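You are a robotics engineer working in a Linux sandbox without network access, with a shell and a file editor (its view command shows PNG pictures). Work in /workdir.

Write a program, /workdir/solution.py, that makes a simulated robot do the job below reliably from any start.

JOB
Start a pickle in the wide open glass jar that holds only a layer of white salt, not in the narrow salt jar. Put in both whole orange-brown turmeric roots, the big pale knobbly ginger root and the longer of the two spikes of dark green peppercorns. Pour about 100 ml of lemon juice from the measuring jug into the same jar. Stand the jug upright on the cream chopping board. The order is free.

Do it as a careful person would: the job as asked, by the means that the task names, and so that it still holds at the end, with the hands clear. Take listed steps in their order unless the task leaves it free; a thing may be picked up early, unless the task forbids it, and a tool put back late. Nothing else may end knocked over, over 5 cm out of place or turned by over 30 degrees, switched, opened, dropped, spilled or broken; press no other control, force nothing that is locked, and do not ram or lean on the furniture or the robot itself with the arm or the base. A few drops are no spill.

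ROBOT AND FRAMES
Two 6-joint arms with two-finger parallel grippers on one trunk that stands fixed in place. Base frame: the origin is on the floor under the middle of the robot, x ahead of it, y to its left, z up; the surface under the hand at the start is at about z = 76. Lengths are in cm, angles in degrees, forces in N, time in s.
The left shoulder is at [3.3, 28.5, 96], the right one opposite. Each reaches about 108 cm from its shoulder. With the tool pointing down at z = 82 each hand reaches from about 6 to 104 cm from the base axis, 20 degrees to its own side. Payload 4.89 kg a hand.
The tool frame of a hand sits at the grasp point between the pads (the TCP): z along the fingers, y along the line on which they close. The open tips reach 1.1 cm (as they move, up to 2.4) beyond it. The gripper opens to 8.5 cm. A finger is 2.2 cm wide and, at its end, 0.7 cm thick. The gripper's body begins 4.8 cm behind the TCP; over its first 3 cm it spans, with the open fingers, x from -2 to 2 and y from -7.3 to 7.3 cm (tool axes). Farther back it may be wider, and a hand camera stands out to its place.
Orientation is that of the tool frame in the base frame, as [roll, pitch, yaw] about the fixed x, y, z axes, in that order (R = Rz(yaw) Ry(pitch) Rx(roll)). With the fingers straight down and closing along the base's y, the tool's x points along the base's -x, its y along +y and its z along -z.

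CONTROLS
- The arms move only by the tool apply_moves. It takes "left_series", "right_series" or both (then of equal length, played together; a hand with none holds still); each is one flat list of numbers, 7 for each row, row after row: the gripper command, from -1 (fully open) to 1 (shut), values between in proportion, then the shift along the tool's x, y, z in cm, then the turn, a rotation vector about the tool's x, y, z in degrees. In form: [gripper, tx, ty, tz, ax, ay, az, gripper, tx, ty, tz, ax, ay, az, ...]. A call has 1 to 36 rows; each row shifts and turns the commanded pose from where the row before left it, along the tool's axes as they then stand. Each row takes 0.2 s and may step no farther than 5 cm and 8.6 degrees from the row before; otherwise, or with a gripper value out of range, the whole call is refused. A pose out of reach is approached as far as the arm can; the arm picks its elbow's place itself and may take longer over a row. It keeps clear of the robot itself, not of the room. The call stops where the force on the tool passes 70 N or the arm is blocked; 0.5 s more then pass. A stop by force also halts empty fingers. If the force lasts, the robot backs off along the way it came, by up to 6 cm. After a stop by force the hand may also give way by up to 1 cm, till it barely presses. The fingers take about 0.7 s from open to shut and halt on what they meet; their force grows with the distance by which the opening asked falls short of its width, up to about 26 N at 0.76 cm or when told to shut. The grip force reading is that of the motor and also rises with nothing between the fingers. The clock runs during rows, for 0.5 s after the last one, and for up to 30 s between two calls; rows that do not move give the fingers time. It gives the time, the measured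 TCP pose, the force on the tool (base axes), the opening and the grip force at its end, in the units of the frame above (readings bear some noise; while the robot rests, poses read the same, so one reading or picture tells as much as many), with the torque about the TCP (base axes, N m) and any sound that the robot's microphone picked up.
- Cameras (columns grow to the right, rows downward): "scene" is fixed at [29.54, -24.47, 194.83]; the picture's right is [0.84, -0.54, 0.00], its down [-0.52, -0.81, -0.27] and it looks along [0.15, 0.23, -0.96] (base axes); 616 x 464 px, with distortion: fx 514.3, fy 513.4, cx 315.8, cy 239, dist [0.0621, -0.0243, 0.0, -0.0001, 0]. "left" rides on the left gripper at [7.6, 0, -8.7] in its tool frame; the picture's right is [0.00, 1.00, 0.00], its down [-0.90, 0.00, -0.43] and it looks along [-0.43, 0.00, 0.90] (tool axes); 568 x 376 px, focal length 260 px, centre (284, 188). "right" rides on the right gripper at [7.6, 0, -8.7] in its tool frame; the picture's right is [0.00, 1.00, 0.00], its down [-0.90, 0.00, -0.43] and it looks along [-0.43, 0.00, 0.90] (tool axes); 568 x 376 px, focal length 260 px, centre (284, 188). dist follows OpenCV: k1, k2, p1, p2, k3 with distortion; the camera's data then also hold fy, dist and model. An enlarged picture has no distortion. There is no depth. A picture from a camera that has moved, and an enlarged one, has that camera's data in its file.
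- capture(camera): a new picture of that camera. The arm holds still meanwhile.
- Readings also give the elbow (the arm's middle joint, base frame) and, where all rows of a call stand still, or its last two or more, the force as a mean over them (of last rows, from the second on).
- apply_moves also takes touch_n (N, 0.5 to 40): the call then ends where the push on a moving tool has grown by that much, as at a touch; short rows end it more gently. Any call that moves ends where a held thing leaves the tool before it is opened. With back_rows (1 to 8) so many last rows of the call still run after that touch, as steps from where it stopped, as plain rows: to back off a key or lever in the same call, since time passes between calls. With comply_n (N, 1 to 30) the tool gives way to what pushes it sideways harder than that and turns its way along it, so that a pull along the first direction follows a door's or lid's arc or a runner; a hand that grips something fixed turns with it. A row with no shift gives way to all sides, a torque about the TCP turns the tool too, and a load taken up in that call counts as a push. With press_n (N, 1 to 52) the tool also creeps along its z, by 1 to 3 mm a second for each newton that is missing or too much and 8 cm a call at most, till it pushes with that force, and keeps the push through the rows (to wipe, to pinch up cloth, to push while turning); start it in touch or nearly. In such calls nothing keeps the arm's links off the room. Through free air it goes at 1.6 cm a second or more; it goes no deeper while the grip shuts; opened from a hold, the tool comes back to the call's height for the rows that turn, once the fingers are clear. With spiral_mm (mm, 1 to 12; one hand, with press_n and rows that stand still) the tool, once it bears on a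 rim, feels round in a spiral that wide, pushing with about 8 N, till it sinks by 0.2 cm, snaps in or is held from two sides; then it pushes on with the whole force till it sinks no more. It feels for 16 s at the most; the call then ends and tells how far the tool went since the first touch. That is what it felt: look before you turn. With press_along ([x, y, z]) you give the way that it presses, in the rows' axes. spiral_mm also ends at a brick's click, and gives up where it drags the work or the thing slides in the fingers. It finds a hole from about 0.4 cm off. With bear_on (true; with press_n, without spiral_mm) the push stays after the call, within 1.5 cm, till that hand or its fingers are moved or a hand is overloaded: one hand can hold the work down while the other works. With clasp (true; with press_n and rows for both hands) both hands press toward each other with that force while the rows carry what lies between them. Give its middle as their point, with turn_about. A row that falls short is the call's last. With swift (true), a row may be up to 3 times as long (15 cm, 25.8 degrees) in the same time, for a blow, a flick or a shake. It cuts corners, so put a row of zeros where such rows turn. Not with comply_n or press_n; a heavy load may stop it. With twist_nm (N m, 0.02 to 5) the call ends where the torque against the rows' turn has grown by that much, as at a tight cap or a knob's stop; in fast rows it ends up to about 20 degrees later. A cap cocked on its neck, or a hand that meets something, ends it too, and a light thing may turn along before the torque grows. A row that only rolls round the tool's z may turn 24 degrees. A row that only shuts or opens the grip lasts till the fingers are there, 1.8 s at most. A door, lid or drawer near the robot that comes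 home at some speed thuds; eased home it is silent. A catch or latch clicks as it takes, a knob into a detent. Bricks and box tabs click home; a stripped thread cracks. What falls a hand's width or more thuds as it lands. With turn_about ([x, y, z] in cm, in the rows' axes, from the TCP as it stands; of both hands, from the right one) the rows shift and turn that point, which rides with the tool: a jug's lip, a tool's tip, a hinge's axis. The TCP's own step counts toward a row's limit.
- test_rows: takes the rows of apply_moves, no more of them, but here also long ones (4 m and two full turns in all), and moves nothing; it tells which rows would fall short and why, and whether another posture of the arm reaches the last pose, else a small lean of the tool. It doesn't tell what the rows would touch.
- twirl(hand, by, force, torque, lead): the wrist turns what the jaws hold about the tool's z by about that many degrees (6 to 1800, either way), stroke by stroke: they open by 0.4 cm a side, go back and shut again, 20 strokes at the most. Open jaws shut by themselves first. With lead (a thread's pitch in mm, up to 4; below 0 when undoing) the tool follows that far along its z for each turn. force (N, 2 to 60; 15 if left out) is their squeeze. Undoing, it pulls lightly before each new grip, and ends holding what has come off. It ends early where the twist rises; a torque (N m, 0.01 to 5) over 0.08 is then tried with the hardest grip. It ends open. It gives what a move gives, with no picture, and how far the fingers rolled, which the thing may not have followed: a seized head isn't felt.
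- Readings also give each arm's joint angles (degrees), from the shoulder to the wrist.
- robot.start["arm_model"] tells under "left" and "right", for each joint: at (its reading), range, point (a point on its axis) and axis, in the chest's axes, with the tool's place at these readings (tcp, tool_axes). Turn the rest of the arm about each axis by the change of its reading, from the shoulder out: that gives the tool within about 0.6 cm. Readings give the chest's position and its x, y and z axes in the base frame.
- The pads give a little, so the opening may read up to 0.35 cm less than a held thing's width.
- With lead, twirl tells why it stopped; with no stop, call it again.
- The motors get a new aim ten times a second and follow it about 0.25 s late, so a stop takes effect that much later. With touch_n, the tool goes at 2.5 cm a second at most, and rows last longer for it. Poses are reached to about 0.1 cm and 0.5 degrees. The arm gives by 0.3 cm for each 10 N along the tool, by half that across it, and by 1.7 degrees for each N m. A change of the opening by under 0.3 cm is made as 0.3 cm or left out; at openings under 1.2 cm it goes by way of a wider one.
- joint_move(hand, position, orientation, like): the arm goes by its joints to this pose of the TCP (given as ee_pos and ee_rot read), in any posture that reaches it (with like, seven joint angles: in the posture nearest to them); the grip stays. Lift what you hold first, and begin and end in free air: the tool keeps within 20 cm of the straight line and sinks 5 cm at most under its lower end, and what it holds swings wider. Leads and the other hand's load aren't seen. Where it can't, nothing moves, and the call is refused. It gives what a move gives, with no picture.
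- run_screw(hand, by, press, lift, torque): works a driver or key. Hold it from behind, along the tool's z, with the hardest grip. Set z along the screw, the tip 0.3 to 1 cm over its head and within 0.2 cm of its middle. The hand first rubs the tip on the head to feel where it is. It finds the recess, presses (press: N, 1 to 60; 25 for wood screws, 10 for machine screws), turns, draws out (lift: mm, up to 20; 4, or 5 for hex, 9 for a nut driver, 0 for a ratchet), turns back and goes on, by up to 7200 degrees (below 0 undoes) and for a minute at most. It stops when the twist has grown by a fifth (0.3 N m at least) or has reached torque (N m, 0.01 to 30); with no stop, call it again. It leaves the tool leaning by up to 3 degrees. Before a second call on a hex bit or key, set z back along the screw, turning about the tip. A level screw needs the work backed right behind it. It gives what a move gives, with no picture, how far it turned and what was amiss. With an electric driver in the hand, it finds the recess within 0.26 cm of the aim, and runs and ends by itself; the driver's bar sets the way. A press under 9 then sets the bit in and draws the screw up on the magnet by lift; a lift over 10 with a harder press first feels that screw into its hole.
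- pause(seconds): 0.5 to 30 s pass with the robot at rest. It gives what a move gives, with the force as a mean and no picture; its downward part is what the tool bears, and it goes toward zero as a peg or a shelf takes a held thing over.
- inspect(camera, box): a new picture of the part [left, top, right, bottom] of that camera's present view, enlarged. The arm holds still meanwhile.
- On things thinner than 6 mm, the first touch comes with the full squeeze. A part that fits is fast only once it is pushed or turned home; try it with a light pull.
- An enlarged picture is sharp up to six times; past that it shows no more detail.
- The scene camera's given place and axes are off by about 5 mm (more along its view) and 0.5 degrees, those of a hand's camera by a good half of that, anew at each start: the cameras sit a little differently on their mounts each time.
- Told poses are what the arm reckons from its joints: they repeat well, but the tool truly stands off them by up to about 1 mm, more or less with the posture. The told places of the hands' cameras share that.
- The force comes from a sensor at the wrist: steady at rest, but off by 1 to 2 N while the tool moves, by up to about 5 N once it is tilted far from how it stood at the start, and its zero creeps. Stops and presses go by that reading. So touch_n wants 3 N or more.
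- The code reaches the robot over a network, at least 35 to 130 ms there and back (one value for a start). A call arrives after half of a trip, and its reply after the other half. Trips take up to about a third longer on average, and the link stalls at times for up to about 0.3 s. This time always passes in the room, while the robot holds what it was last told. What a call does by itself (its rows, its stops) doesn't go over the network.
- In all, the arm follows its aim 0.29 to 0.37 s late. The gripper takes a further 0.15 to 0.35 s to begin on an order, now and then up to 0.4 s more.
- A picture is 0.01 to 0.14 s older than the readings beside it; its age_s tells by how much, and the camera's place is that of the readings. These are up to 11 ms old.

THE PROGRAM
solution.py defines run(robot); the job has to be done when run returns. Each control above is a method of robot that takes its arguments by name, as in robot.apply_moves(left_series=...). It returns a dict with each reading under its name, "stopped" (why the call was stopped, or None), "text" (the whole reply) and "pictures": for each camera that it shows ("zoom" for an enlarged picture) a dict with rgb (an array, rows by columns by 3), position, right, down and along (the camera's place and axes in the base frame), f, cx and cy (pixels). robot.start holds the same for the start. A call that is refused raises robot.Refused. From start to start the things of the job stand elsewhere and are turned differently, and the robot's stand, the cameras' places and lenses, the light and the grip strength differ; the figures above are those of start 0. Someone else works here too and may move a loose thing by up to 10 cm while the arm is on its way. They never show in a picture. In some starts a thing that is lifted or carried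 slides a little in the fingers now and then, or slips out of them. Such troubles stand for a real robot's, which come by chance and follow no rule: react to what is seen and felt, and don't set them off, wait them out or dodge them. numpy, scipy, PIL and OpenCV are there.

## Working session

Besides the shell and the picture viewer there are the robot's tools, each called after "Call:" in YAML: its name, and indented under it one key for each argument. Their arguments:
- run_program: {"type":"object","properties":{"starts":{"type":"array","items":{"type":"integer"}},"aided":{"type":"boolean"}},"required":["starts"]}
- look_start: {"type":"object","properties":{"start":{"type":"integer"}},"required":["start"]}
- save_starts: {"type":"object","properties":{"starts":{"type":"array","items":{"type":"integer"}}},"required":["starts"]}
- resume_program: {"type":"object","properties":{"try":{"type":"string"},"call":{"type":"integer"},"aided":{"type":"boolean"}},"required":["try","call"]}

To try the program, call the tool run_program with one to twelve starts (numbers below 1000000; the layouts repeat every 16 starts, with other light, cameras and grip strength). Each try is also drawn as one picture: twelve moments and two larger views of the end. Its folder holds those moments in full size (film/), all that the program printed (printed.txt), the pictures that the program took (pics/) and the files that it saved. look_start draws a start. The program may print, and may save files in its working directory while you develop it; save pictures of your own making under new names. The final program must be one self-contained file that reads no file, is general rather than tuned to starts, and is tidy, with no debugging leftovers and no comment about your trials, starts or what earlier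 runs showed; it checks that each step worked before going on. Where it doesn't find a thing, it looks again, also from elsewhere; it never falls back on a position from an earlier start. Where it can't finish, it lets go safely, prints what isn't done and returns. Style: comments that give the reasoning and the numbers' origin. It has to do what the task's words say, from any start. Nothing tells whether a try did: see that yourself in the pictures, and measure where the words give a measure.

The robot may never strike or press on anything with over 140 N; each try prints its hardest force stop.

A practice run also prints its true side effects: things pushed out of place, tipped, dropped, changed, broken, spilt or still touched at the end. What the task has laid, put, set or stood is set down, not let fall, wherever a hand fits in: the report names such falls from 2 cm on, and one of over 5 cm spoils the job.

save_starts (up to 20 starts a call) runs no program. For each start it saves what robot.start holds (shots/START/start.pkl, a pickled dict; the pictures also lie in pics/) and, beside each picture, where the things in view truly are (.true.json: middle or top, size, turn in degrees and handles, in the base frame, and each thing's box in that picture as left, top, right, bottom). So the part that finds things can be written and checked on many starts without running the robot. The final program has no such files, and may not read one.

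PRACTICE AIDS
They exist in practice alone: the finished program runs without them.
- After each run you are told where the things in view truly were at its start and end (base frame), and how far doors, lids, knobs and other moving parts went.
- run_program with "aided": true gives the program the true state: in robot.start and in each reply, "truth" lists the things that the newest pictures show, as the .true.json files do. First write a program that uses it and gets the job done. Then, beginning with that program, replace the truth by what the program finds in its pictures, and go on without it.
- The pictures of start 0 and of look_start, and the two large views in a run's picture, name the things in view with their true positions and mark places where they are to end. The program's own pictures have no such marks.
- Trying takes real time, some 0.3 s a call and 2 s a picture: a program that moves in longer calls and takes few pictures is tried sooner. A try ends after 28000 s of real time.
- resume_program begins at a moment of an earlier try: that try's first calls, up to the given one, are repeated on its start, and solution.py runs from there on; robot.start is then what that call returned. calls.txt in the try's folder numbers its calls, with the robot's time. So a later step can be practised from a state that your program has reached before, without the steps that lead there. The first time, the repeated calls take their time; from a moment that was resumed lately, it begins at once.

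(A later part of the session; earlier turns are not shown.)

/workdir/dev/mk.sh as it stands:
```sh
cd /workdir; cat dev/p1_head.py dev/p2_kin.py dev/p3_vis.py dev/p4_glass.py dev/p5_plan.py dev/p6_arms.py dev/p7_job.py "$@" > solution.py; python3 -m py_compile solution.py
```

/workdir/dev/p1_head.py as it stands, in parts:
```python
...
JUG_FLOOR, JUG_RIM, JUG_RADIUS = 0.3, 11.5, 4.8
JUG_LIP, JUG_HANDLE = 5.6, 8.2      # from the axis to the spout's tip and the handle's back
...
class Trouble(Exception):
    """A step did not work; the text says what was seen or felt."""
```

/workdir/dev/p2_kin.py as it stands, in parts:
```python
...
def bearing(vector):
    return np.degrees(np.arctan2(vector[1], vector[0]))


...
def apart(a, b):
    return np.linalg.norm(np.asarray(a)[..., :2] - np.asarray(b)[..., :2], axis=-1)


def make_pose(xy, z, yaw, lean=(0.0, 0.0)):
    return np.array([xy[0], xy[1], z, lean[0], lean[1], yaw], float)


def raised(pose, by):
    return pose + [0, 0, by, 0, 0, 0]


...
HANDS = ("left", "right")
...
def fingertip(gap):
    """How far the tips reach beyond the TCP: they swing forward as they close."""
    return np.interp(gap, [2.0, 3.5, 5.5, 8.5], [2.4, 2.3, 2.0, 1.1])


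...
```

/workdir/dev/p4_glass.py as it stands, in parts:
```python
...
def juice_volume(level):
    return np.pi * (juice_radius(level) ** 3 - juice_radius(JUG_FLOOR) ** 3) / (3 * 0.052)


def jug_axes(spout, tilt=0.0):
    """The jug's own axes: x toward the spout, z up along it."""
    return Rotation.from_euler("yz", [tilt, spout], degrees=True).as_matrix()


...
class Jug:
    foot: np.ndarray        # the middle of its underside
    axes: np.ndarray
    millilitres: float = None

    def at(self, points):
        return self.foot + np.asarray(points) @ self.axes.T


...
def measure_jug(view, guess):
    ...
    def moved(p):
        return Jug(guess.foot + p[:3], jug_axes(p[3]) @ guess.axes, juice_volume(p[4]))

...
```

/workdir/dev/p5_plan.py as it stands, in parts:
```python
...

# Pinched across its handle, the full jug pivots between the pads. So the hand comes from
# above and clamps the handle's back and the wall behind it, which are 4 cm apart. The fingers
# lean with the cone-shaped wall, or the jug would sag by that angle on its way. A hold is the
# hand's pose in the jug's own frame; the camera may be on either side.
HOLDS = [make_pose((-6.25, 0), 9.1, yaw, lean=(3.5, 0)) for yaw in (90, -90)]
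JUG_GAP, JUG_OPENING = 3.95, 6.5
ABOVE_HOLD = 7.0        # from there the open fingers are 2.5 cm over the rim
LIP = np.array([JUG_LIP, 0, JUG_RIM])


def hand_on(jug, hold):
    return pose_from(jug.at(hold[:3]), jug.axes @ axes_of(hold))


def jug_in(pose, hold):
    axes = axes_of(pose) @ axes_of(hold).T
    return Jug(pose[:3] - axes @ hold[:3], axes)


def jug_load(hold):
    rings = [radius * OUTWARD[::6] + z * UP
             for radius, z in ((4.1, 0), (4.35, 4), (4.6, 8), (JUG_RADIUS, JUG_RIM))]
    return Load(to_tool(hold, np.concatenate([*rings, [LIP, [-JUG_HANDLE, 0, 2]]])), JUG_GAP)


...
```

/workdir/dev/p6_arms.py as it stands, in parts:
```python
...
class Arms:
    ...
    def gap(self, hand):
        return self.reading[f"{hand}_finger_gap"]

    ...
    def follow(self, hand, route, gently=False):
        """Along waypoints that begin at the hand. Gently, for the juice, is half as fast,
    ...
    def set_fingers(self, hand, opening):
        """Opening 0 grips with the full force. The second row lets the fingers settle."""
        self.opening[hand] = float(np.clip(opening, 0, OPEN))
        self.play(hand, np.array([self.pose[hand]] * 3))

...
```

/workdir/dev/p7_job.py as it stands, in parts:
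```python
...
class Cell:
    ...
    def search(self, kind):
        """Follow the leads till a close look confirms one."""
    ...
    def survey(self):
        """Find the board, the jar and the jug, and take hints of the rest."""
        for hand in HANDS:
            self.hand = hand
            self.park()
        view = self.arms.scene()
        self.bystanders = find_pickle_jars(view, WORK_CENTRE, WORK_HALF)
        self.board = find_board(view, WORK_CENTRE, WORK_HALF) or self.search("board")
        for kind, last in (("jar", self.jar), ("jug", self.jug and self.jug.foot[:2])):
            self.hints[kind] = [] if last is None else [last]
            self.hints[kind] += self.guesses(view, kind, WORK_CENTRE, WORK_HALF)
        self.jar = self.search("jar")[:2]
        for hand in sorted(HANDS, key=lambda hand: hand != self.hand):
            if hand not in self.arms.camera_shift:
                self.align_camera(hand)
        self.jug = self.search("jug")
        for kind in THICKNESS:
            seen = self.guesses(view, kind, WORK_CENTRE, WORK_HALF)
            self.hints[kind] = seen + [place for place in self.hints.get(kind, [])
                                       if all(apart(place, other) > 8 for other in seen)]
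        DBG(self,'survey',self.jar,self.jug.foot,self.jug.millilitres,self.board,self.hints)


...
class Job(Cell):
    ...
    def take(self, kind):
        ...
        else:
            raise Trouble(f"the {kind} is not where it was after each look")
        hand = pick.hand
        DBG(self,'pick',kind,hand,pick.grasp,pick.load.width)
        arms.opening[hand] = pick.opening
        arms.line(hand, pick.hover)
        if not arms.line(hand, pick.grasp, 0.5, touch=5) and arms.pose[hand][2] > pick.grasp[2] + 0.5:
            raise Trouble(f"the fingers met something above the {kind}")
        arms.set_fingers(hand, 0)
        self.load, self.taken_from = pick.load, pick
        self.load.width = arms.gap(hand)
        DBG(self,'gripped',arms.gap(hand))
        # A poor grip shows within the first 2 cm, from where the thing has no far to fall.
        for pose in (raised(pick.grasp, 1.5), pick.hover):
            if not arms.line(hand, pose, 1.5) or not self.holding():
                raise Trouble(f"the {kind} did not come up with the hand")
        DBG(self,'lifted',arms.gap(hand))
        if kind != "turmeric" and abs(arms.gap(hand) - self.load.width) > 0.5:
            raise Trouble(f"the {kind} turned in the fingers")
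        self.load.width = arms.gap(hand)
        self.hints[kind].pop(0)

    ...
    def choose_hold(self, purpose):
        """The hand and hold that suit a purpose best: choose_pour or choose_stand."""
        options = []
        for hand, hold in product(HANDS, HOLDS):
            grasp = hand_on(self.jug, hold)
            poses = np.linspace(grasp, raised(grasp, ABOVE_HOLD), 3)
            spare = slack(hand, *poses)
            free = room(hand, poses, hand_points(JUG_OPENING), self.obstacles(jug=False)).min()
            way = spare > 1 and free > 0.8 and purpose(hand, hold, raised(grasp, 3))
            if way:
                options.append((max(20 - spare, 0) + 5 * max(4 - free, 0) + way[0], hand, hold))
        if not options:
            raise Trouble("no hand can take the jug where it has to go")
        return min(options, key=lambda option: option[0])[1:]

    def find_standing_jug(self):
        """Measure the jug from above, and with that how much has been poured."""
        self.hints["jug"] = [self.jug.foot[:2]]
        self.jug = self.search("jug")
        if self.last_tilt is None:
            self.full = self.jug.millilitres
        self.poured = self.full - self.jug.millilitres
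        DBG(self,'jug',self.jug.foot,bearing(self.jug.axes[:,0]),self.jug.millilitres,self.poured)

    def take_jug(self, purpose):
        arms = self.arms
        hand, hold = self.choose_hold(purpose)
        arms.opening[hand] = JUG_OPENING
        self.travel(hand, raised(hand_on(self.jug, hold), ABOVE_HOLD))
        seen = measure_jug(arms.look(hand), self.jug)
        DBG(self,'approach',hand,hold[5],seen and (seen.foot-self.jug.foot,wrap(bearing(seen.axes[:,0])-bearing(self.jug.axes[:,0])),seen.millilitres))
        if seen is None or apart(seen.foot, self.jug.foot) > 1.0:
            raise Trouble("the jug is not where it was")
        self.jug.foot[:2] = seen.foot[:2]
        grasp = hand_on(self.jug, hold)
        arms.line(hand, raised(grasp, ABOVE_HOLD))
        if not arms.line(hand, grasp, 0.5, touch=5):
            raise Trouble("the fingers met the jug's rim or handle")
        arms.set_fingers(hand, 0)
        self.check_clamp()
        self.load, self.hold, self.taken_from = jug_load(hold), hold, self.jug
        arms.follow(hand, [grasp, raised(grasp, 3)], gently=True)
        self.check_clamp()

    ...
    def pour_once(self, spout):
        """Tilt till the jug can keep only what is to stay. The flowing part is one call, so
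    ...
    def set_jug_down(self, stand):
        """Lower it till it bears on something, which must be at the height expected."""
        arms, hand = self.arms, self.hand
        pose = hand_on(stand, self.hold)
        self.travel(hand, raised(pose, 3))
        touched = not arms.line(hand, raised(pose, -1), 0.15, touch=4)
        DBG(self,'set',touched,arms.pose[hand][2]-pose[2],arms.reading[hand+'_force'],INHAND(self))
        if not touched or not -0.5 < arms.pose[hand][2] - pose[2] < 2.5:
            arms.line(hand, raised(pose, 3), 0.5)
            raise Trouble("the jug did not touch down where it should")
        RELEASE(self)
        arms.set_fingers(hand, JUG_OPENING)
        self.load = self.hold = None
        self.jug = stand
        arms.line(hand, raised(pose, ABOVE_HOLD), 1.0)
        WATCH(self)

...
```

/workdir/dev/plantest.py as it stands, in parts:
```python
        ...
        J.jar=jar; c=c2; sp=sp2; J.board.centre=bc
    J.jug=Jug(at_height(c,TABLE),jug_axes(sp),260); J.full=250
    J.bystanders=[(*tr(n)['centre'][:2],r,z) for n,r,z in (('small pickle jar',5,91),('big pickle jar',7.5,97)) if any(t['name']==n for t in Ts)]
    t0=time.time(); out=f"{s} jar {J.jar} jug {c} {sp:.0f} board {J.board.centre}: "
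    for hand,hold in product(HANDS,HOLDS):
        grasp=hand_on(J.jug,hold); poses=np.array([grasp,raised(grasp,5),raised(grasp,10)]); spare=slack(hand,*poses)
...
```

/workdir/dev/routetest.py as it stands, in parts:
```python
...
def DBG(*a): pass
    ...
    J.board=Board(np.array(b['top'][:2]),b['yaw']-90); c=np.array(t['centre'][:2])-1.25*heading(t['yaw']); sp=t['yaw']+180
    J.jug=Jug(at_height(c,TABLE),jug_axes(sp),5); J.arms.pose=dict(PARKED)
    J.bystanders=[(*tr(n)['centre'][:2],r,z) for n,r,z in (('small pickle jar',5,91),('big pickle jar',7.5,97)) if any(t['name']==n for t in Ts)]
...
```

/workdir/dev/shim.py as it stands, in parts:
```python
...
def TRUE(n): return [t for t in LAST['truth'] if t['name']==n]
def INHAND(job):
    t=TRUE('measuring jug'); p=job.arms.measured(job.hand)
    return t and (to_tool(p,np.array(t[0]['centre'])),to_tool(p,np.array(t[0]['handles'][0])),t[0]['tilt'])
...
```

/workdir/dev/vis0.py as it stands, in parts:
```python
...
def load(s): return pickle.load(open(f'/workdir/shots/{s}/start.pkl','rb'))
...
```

```bash
cd /workdir && python3 - <<'E'
def sub(f,a,b,n=1):
    s=open(f).read(); assert s.count(a)==n,(f,a,s.count(a)); open(f,'w').write(s.replace(a,b))
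P2='dev/p2_kin.py';P3='dev/p3_vis.py';P4='dev/p4_glass.py';P5='dev/p5_plan.py'; P7='dev/p7_job.py'
sub(P4,"    millilitres: float = None\n","    level: float = None     # of the juice, if measured\n")
sub(P4,"jug_axes(p[3]) @ guess.axes, juice_volume(p[4]))","jug_axes(p[3]) @ guess.axes, p[4])")
sub(P5,'''# Pinched across its handle, the full jug pivots between the pads. So the hand comes from
# above and clamps the handle's back and the wall behind it, which are 4 cm apart. The fingers
# lean with the cone-shaped wall, or the jug would sag by that angle on its way. A hold is the
# hand's pose in the jug's own frame; the camera may be on either side.
HOLDS = [make_pose((-6.25, 0), 9.1, yaw, lean=(3.5, 0)) for yaw in (90, -90)]
JUG_GAP, JUG_OPENING = 3.95, 6.5
ABOVE_HOLD = 7.0        # from there the open fingers are 2.5 cm over the rim
LIP = np.array([JUG_LIP, 0, JUG_RIM])

''','''JUG_GAP, JUG_OPENING = 3.95, 6.5
ABOVE_HOLD = 7.0        # from there the open fingers are 2.5 cm over the rim
LIP = np.array([JUG_LIP, 0, JUG_RIM])


def holds(jug):
    """Poses of the hand in the jug's own frame, with the camera on either side.

    Pinched across its handle, the full jug would pivot between the pads. So the hand comes
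    from above and clamps the handle's back and the wall behind it, which are 4 cm apart. It
    goes deep, to have pad to spare if the jug slides, but keeps its tips out of the juice.
    The fingers lean with the cone-shaped wall, or the jug would sag by that angle.
    """
    height = max(9.1, jug.level + fingertip(JUG_GAP) + 0.3)
    return [make_pose((-6.25, 0), height, yaw, lean=(3.5, 0)) for yaw in (90, -90)]

''')
sub(P7,"product(HANDS, HOLDS)","product(HANDS, holds(self.jug))")
sub(P7,"self.jug.foot,self.jug.millilitres,self.board","self.jug.foot,juice_volume(self.jug.level),self.board")
sub(P7,"seen.millilitres))","juice_volume(seen.level)))")
sub(P7,'''        """Measure the jug from above, and with that how much has been poured."""
        self.hints["jug"] = [self.jug.foot[:2]]
        self.jug = self.search("jug")
        if self.last_tilt is None:
            self.full = self.jug.millilitres
        self.poured = self.full - self.jug.millilitres
        DBG(self,'jug',self.jug.foot,bearing(self.jug.axes[:,0]),self.jug.millilitres,self.poured)
''','''        """Measure the jug from above, and with that how much has been poured. Just set down,
        it may rock and its juice swing, so two looks in a row have to agree."""
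        earlier = None
        for _ in range(6):
            self.hints["jug"] = [self.jug.foot[:2]]
            self.jug = self.search("jug")
            DBG(self,'  jug',self.jug.foot,bearing(self.jug.axes[:,0]),juice_volume(self.jug.level))
            if earlier and apart(earlier.foot, self.jug.foot) < 0.2 and abs(earlier.level - self.jug.level) < 0.1:
                break
            earlier = self.jug
        else:
            raise Trouble("the jug does not come to rest")
        left = juice_volume((earlier.level + self.jug.level) / 2)
        if self.last_tilt is None:
            self.full = left
        self.poured = self.full - left
        DBG(self,'jug',left,self.poured)
''')
sub(P7,'''        arms.set_fingers(hand, 0)
        self.check_clamp()
        self.load, self.hold, self.taken_from = jug_load(hold), hold, self.jug
        arms.follow(hand, [grasp, raised(grasp, 3)], gently=True)
        self.check_clamp()

    def check_clamp(self):
        """A jug that has slid down to the handle's bend, and can pivot there, shows in the gap."""
        DBG(self,'clamp',self.arms.gap(self.hand),INHAND(self))
        if abs(self.arms.gap(self.hand) - JUG_GAP) > 0.2:
            raise Trouble("the fingers are not flat on the jug's handle and wall")
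''','''        arms.set_fingers(hand, 0)
        self.check_clamp(JUG_GAP, 0.2)
        self.load, self.hold, self.taken_from = jug_load(hold), hold, self.jug
        arms.follow(hand, [grasp, raised(grasp, 3)], gently=True)
        self.check_clamp(JUG_GAP, 0.2)
        self.load.width = arms.gap(hand)

    def check_clamp(self, gap, tolerance):
        DBG(self,'clamp',self.arms.gap(self.hand),INHAND(self))
        if abs(self.arms.gap(self.hand) - gap) > tolerance:
            raise Trouble("the fingers are not flat on the jug's handle and wall")
''')
sub(P7,'''            self.check_clamp()
            self.pour_once(spout)''','''            # A slide of 1 cm toward the handle's bend, where the jug could pivot, narrows the
            # gap by this much; it is then set down and taken anew.
            self.check_clamp(self.load.width, 0.06)
            self.pour_once(spout)''')
sub(P7,'''        RELEASE(self)
        arms.set_fingers(hand, JUG_OPENING)
''','''        RELEASE(self)
        for opening in (JUG_GAP + 0.35, JUG_GAP + 0.8, JUG_OPENING):    # it settles between the pads
            arms.set_fingers(hand, opening)
''')
sub('dev/routetest.py',"jug_axes(sp),5)","jug_axes(sp),5.5)")
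sub('dev/plantest.py',"jug_axes(sp),260)","jug_axes(sp),5.5)")
sub('dev/plantest.py',"product(HANDS,HOLDS)","product(HANDS,holds(J.jug))")
E
cat > dev/exp1.py <<'E'

def SHOW(job,tag):
    DBG(job,tag,[(t['centre'],t['yaw'],t['tilt']) for t in TRUE('measuring jug')])
def RELEASE(job): SHOW(job,'touch')
def WATCH(job): SHOW(job,'watch')
E
sh dev/mk.sh dev/shim.py dev/exp1.py && timeout 550 python3 dev/plantest.py 0 0 | cut -c1-170 | head -16
```

```text
0 jar [61.4 14.3] jug [40.04 -4.57] 79 board [ 79.8 -12.8]:  | l 26 8 0@-180/0 | l 57 8 0@-180/0 | r 25 9 12@-40/0 | r 25 9 None/0 1.5s
1 jar [71.6  7.2] jug [47.4  -3.47] 343 board [ 89.9 -22.7]:  | l 42 8 39@110/-1 | l 42 8 30@50/-1 | r 39 8 None/0 | r 27 8 None/0 0.6s
2 jar [51.4  7.7] jug [31.55  0.2 ] 180 board [ 79.8 -12.7]:  | l 40 3 0@-60/0 | l 40 3 0@-60/0 | r 40 3 0@-160/0 | r 40 3 0@-160/0 2.3s
3 jar [56.7 16.3] jug [67.81 -0.5 ] 14 board [93.8 12.1]:  | l 38 8 0@-180/0 | l 63 5 0@-180/0 | r 64 8 15@-30/13 | r 64 5 32@-70/14 1.2s
4 jar [71.9 11.9] jug [52.92 -0.28] 150 board [ 89.8 -17.8]:  | l 63 6 24@120/20 | l 63 9 20@50/20 | r 27 6 None/0 | r 61 9 None/0 0.8s
5 jar [67.2 20.9] jug [43.13 14.07] 70 board [84.8 -7.8]:  | l -0 8 False/False | l 33 8 0@-180/0 | r 50 9 None/0 | r 50 9 None/0 0.7s
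6 jar [65.2 22.4] jug [34.17  4.3 ] 287 board [ 79.8 -12.8]:  | l 18 9 0@-180/0 | l 18 9 0@-180/0 | r 50 8 None/0 | r 24 8 None/0 1.2s
7 jar [60.1 22. ] jug [50.11  3.45] 85 board [ 79.8 -12.8]:  | l 20 8 0@-180/0 | l 57 8 0@-180/0 | r 23 9 None/0 | r 46 9 None/0 1.2s
8 jar [56.8 22.6] jug [57.58 -1.61] 255 board [93.8 12.1]:  | l 59 5 0@-180/0 | l -3 5 False/False | r 61 5 None/13 | r 36 5 None/14 0.6s
9 jar [55.4 19.4] jug [41.54 11.43] 79 board [84.8 -7.8]:  | l 12 8 0@-180/0 | l 36 8 0@-180/0 | r 41 9 10@-30/0 | r 46 9 21@130/0 1.7s
10 jar [55.9  9.6] jug [62.4  -6.74] 344 board [ 84.9 -22.7]:  | l 64 3 16@-50/16 | l 65 2 15@-50/15 | r 53 3 0@-30/0 | r 39 2 1@-170/0 1.9s
11 jar [65.5 26.5] jug [42.28  8.31] 19 board [79.8 -7.8]:  | l 27 8 0@-180/0 | l 28 8 0@-180/0 | r 43 8 None/0 | r 43 8 None/0 1.3s
12 jar [60.1 21.7] jug [45.13 18.54] 84 board [79.8 -7.8]:  | l 7 6 0@-180/0 | l 33 8 0@-180/0 | r 38 6 None/0 | r 60 8 None/0 1.3s
13 jar [60.1 17. ] jug [52.89 -0.99] 288 board [ 79.8 -17.7]:  | l 45 4 0@-180/0 | l 33 2 0@-180/0 | r 61 4 None/0 | r 8 2 None/0 1.1s
14 jar [60.  21.6] jug [38.54  4.93] 202 board [ 84.8 -12.8]:  | l 38 8 0@-180/0 | l 32 8 0@-180/0 | r 58 8 None/0 | r 58 8 None/0 1.1s
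15 jar [67.8 13.1] jug [42.53  3.77] 200 board [ 84.8 -17.8]:  | l 45 7 3@-180/3 | l 35 7 3@-180/3 | r 61 7 None/0 | r 61 7 None/0 1.0s
```

Call:
run_program:
  starts: [13,14,16,17,18,19,20,22,28,31,33,36]
  aided: true

```text
start 13: the program ran to its end; ended at 468 s after 203 calls; force stops 0; side effects: none; picture: runs/015_start13/film.png
truly, at the start (base frame, cm): turmeric root middle [46.9, -12.5, 76.8], turned 93.0 degrees; wide jar middle [60.1, 17.0, 83.6], turned 90.0 degrees; turmeric root middle [32.5, -42.9, 76.8], turned 166.0 degrees; ginger root middle [62.2, -28.8, 77.4], turned 87.0 degrees; green pepper spike middle [79.8, -15.0, 77.4], turned 164.0 degrees; measuring jug middle [52.5, 0.2, 81.8], turned 108.0 degrees; chopping board top [79.8, -17.7, 76.8], turned 88.0 degrees; orange lid middle [68.0, -49.0, 88.9], turned 90.0 degrees; small pickle jar middle [68.0, -49.0, 82.9], turned 90.0 degrees
truly, at the end (base frame, cm): wide jar middle [60.1, 17.0, 83.6], turned 90.0 degrees; turmeric root middle [57.9, 14.5, 77.9], turned -31.0 degrees; ginger root middle [61.4, 17.7, 81.6], turned 9.0 degrees; measuring jug middle [77.2, -16.6, 82.6], turned 135.0 degrees; chopping board top [79.8, -17.7, 76.8], turned 88.0 degrees; orange lid middle [68.0, -49.0, 88.9], turned 90.0 degrees
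truly, parts that move: lighter button slides from 0 (shut) to 4 (open) mm: -0 at the start, -0 to -0 on the way, -0 at the end
  ** MOVED 352.8 measuring jug 1.3 [ 77.9 -15.3  82.7] [[73.7, -13.44, 86.13], [35.77, -62.05, 118.04]]
Done; 134 ml of juice were poured. 1955 s real 22 s cpu

start 14: the program ran to its end; ended at 363 s after 182 calls; force stops 0; side effects: none; picture: runs/015_start14/film.png
truly, at the start (base frame, cm): turmeric root middle [41.6, -27.4, 76.8], turned 111.0 degrees; wide jar middle [60.0, 21.6, 83.6], turned 86.0 degrees; turmeric root middle [36.8, -15.3, 76.8], turned -156.0 degrees; ginger root middle [61.1, 4.1, 77.4], turned -55.0 degrees; green pepper spike middle [85.8, -12.3, 77.4], turned 68.0 degrees; measuring jug middle [39.7, 5.4, 81.8], turned 22.0 degrees; chopping board top [84.8, -12.8, 76.8], turned 88.0 degrees
truly, at the end (base frame, cm): turmeric root middle [57.3, 23.2, 77.8], turned 92.0 degrees; wide jar middle [60.0, 21.6, 83.6], turned 86.0 degrees; turmeric root middle [59.0, 25.4, 77.6], turned -58.0 degrees; ginger root middle [59.9, 22.2, 79.6], turned -160.0 degrees; measuring jug middle [82.0, -11.1, 82.6], turned 154.0 degrees; chopping board top [84.8, -12.8, 76.8], turned 88.0 degrees
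truly, parts that move: lighter button slides from 0 (shut) to 4 (open) mm: -0 at the start, -0 to -0 on the way, -0 at the end
Trouble: the ginger turned in the fingers.
Done; 98 ml of juice were poured. 1432 s real 19 s cpu

start 16: the program ran to its end; ended at 315 s after 164 calls; force stops 0; side effects: none; picture: runs/015_start16/film.png
truly, at the start (base frame, cm): turmeric root middle [25.2, -8.9, 76.8], turned 32.0 degrees; wide jar middle [61.4, 14.3, 83.6], turned 82.0 degrees; turmeric root middle [59.3, -24.4, 76.8], turned -99.0 degrees; ginger root middle [50.5, -33.6, 77.4], turned 96.0 degrees; green pepper spike middle [76.7, -8.7, 77.4], turned -60.0 degrees; measuring jug middle [39.8, -5.8, 81.8], turned -101.0 degrees; chopping board top [79.8, -12.8, 76.8], turned 88.0 degrees; orange lid middle [68.0, -44.0, 88.9], turned 90.0 degrees
truly, at the end (base frame, cm): turmeric root middle [63.6, 17.6, 77.7], turned 84.0 degrees; wide jar middle [61.4, 14.3, 83.6], turned 83.0 degrees; ginger root middle [61.3, 14.3, 79.0], turned -15.0 degrees; measuring jug middle [77.2, -11.7, 82.6], turned 119.0 degrees
truly, parts that move: lighter button slides from 0 (shut) to 4 (open) mm: -0 at the start, -0 to -0 on the way, -0 at the end
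Done; 104 ml of juice were poured. 848 s real 18 s cpu

start 17: the program ran to its end; ended at 655 s after 337 calls; force stops 0; side effects: none; picture: runs/015_start17/film.png
truly, at the start (base frame, cm): turmeric root middle [52.6, -17.7, 76.8], turned 98.0 degrees; wide jar middle [71.6, 7.2, 83.6], turned 53.0 degrees; turmeric root middle [68.4, -43.5, 76.8], turned -102.0 degrees; ginger root middle [62.2, -20.5, 77.4], turned -76.0 degrees; green pepper spike middle [93.6, -24.3, 77.4], turned -156.0 degrees; measuring jug middle [46.2, -3.1, 81.8], turned 163.0 degrees; chopping board top [89.8, -22.8, 76.8], turned 88.0 degrees
truly, at the end (base frame, cm): turmeric root middle [72.0, 7.1, 80.9], turned -69.0 degrees; wide jar middle [71.6, 7.2, 83.6], turned 53.0 degrees; turmeric root middle [74.4, 6.3, 78.4], turned 75.0 degrees; ginger root middle [70.0, 6.8, 79.7], turned -85.0 degrees; green pepper spike middle [73.8, 9.7, 78.0], turned -79.0 degrees; measuring jug middle [87.5, -21.6, 82.6], turned 137.0 degrees; chopping board top [89.8, -22.8, 76.8], turned 88.0 degrees
truly, parts that move: lighter button slides from 0 (shut) to 4 (open) mm: -0 at the start, -0 to -0 on the way, -0 at the end
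  ** MOVED 86.1 turmeric root 12.7 [ 64.9 -14.7  76.9] [[36.01, 62.08, 117.96], [72.4, 8.34, 90.17]]
Trouble: the turmeric does not show in the jar.
Trouble: the fingers met something above the turmeric.
Trouble: the fingers met something above the turmeric.
Trouble: the fingers met something above the turmeric.
Trouble: the fingers met something above the turmeric.
Done; 128 ml of juice were poured. 1507 s real 39 s cpu

start 18: the program ran to its end; ended at 437 s after 214 calls; force stops 0; side effects: none; picture: runs/015_start18/film.png
truly, at the start (base frame, cm): turmeric root middle [32.9, -14.4, 76.8], turned -26.0 degrees; wide jar middle [51.4, 7.7, 83.6], turned -140.0 degrees; turmeric root middle [52.9, -22.8, 76.8], turned 74.0 degrees; ginger root middle [53.6, -33.8, 77.4], turned 111.0 degrees; green pepper spike middle [85.3, -17.1, 77.4], turned -29.0 degrees; measuring jug middle [32.8, 0.2, 81.8], turned 0.0 degrees; chopping board top [79.8, -12.8, 76.8], turned 88.0 degrees; orange lid middle [68.0, -44.0, 88.9], turned 90.0 degrees
truly, at the end (base frame, cm): wide jar middle [51.4, 7.7, 83.6], turned -140.0 degrees; ginger root middle [49.6, 10.3, 82.0], turned 71.0 degrees; measuring jug middle [77.1, -11.5, 82.6], turned 118.0 degrees; chopping board top [79.8, -12.8, 76.8], turned 88.0 degrees
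truly, parts that move: lighter button slides from 0 (shut) to 4 (open) mm: -0 at the start, -0 to -0 on the way, -0 at the end
Done; 135 ml of juice were poured. 1975 s real 23 s cpu

start 19: the program ran to its end; ended at 457 s after 224 calls; force stops 0; side effects: none; picture: runs/015_start19/film.png
truly, at the start (base frame, cm): turmeric root middle [77.9, -6.7, 76.8], turned 139.0 degrees; wide jar middle [56.7, 16.3, 83.6], turned -74.0 degrees; turmeric root middle [48.9, -12.7, 76.8], turned 3.0 degrees; ginger root middle [83.9, -21.2, 77.4], turned -133.0 degrees; green pepper spike middle [91.1, 14.8, 77.4], turned 95.0 degrees; measuring jug middle [66.6, -0.8, 81.8], turned -166.0 degrees; chopping board top [93.8, 12.1, 76.8], turned 133.0 degrees
truly, at the end (base frame, cm): turmeric root middle [57.7, 11.7, 78.1], turned -97.0 degrees; wide jar middle [56.7, 16.3, 83.6], turned -74.0 degrees; ginger root middle [56.5, 18.2, 81.3], turned 89.0 degrees; measuring jug middle [90.5, 12.8, 82.6], turned 131.0 degrees; chopping board top [93.8, 12.1, 76.8], turned 133.0 degrees
truly, parts that move: lighter button slides from 0 (shut) to 4 (open) mm: -0 at the start, -0 to -0 on the way, -0 at the end
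Trouble: the fingers are not flat on the jug's handle and wall.
Done; 109 ml of juice were poured. 1912 s real 22 s cpu

start 20: the program ran to its end; ended at 462 s after 212 calls; force stops 0; side effects: none; picture: runs/015_start20/film.png
truly, at the start (base frame, cm): turmeric root middle [62.5, -13.2, 76.8], turned -36.0 degrees; wide jar middle [71.9, 11.9, 83.6], turned -177.0 degrees; turmeric root middle [41.8, -37.9, 76.8], turned 24.0 degrees; ginger root middle [70.4, -23.0, 77.4], turned -10.0 degrees; green pepper spike middle [83.0, -17.9, 77.4], turned -176.0 degrees; measuring jug middle [54.0, -0.9, 81.8], turned -30.0 degrees; chopping board top [89.8, -17.8, 76.8], turned 88.0 degrees
truly, at the end (base frame, cm): turmeric root middle [71.0, 15.8, 78.1], turned 148.0 degrees; wide jar middle [71.9, 11.9, 83.6], turned -177.0 degrees; turmeric root middle [71.2, 8.4, 77.9], turned -174.0 degrees; ginger root middle [73.1, 13.0, 80.9], turned 37.0 degrees; measuring jug middle [86.4, -16.9, 82.6], turned 155.0 degrees; chopping board top [89.8, -17.8, 76.8], turned 88.0 degrees
truly, parts that move: lighter button slides from 0 (shut) to 4 (open) mm: -0 at the start, -0 to -0 on the way, -0 at the end
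Done; 125 ml of juice were poured. 2331 s real 18 s cpu

start 22: the program ran to its end; ended at 434 s after 206 calls; force stops 0; side effects: none; picture: runs/015_start22/film.png
truly, at the start (base frame, cm): turmeric root middle [35.8, -26.3, 76.8], turned -168.0 degrees; wide jar middle [65.2, 22.4, 83.6], turned -35.0 degrees; turmeric root middle [32.2, -12.4, 76.8], turned 9.0 degrees; ginger root middle [58.5, -23.2, 77.4], turned 16.0 degrees; green pepper spike middle [76.5, -10.8, 77.4], turned -104.0 degrees; measuring jug middle [33.8, 5.5, 81.8], turned 107.0 degrees; chopping board top [79.8, -12.8, 76.8], turned 88.0 degrees; orange lid middle [68.0, -44.0, 88.9], turned 90.0 degrees
truly, at the end (base frame, cm): turmeric root middle [68.6, 24.2, 77.6], turned 164.0 degrees; wide jar middle [65.2, 22.4, 83.6], turned -35.0 degrees; ginger root middle [64.1, 22.2, 80.6], turned -131.0 degrees; measuring jug middle [77.2, -11.5, 82.6], turned 120.0 degrees; chopping board top [79.8, -12.8, 76.8], turned 88.0 degrees
truly, parts that move: lighter button slides from 0 (shut) to 4 (open) mm: -0 at the start, -0 to -0 on the way, -0 at the end
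Trouble: the spike did not come up with the hand.
Done; 114 ml of juice were poured. 1694 s real 23 s cpu

start 28: the program ran to its end; ended at 391 s after 196 calls; force stops 0; side effects: none; picture: runs/015_start28/film.png
truly, at the start (base frame, cm): turmeric root middle [27.4, 0.7, 76.8], turned -54.0 degrees; wide jar middle [60.1, 21.7, 83.6], turned 166.0 degrees; turmeric root middle [26.4, -9.9, 76.8], turned -150.0 degrees; ginger root middle [52.1, 2.2, 77.4], turned -164.0 degrees; green pepper spike middle [81.8, -4.7, 77.4], turned -2.0 degrees; measuring jug middle [45.0, 17.3, 81.8], turned -96.0 degrees; chopping board top [79.8, -7.8, 76.8], turned 88.0 degrees
truly, at the end (base frame, cm): wide jar middle [60.1, 21.7, 83.6], turned 166.0 degrees; ginger root middle [58.7, 22.4, 80.9], turned 126.0 degrees; measuring jug middle [77.5, -6.8, 82.6], turned 109.0 degrees; chopping board top [79.8, -7.8, 76.8], turned 88.0 degrees
truly, parts that move: lighter button slides from 0 (shut) to 4 (open) mm: -0 at the start, -0 to -0 on the way, -0 at the end
Done; 116 ml of juice were poured. 2162 s real 19 s cpu

start 31: the program ran to its end; ended at 320 s after 160 calls; force stops 0; side effects: none; picture: runs/015_start31/film.png
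truly, at the start (base frame, cm): turmeric root middle [31.6, -10.9, 76.8], turned 129.0 degrees; wide jar middle [67.8, 13.1, 83.6], turned -15.0 degrees; turmeric root middle [44.2, -23.8, 76.8], turned -101.0 degrees; ginger root middle [76.8, -36.6, 77.4], turned -4.0 degrees; green pepper spike middle [80.3, -15.4, 77.4], turned 84.0 degrees; measuring jug middle [43.7, 4.2, 81.8], turned 20.0 degrees; chopping board top [84.8, -17.8, 76.8], turned 88.0 degrees; orange lid middle [73.0, -49.0, 88.9], turned 90.0 degrees; small pickle jar middle [73.0, -49.0, 82.9], turned 90.0 degrees
truly, at the end (base frame, cm): turmeric root middle [67.7, 15.8, 78.0], turned -130.0 degrees; wide jar middle [67.8, 13.1, 83.6], turned -15.0 degrees; turmeric root middle [66.0, 9.9, 78.0], turned 173.0 degrees; ginger root middle [68.3, 14.2, 80.7], turned 7.0 degrees; measuring jug middle [79.2, -17.1, 82.6], turned 144.0 degrees; chopping board top [84.8, -17.8, 76.8], turned 88.0 degrees
truly, parts that move: lighter button slides from 0 (shut) to 4 (open) mm: -0 at the start, -0 to -0 on the way, -0 at the end
Done; 120 ml of juice were poured. 636 s real 15 s cpu

start 33: the program ran to its end; ended at 352 s after 179 calls; force stops 0; side effects: none; picture: runs/015_start33/film.png
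truly, at the start (base frame, cm): turmeric root middle [52.6, -17.7, 76.8], turned 98.0 degrees; wide jar middle [71.6, 7.2, 83.6], turned 53.0 degrees; turmeric root middle [68.4, -43.5, 76.8], turned -102.0 degrees; ginger root middle [62.2, -20.5, 77.4], turned -76.0 degrees; green pepper spike middle [93.6, -24.3, 77.4], turned -156.0 degrees; measuring jug middle [46.2, -3.1, 81.8], turned 163.0 degrees; chopping board top [89.8, -22.8, 76.8], turned 88.0 degrees; orange lid middle [78.0, -54.0, 88.9], turned 90.0 degrees
truly, at the end (base frame, cm): turmeric root middle [74.4, 10.1, 77.7], turned -109.0 degrees; wide jar middle [71.6, 7.2, 83.6], turned 53.0 degrees; ginger root middle [70.4, 7.7, 80.6], turned 135.0 degrees; measuring jug middle [86.9, -21.4, 82.6], turned 133.0 degrees; chopping board top [89.8, -22.8, 76.8], turned 88.0 degrees
truly, parts that move: lighter button slides from 0 (shut) to 4 (open) mm: -0 at the start, -0 to -0 on the way, -0 at the end
Done; 108 ml of juice were poured. 733 s real 15 s cpu

start 36: the program ran to its end; ended at 387 s after 184 calls; force stops 0; side effects: none; picture: runs/015_start36/film.png
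truly, at the start (base frame, cm): turmeric root middle [62.5, -13.2, 76.8], turned -36.0 degrees; wide jar middle [71.9, 11.9, 83.6], turned -177.0 degrees; turmeric root middle [41.8, -37.9, 76.8], turned 24.0 degrees; ginger root middle [70.4, -23.0, 77.4], turned -10.0 degrees; green pepper spike middle [83.0, -17.9, 77.4], turned -176.0 degrees; measuring jug middle [54.0, -0.9, 81.8], turned -30.0 degrees; chopping board top [89.8, -17.8, 76.8], turned 88.0 degrees; orange lid middle [78.0, -49.0, 88.9], turned 90.0 degrees
truly, at the end (base frame, cm): wide jar middle [71.9, 11.9, 83.6], turned -177.0 degrees; ginger root middle [73.0, 13.5, 82.0], turned 49.0 degrees; green pepper spike middle [68.6, 11.9, 77.7], turned -54.0 degrees; measuring jug middle [86.9, -16.8, 82.6], turned 147.0 degrees; chopping board top [89.8, -17.8, 76.8], turned 88.0 degrees
truly, parts that move: lighter button slides from 0 (shut) to 4 (open) mm: -0 at the start, -0 to -0 on the way, -0 at the end
Done; 116 ml of juice were poured. 1815 s real 16 s cpu
```

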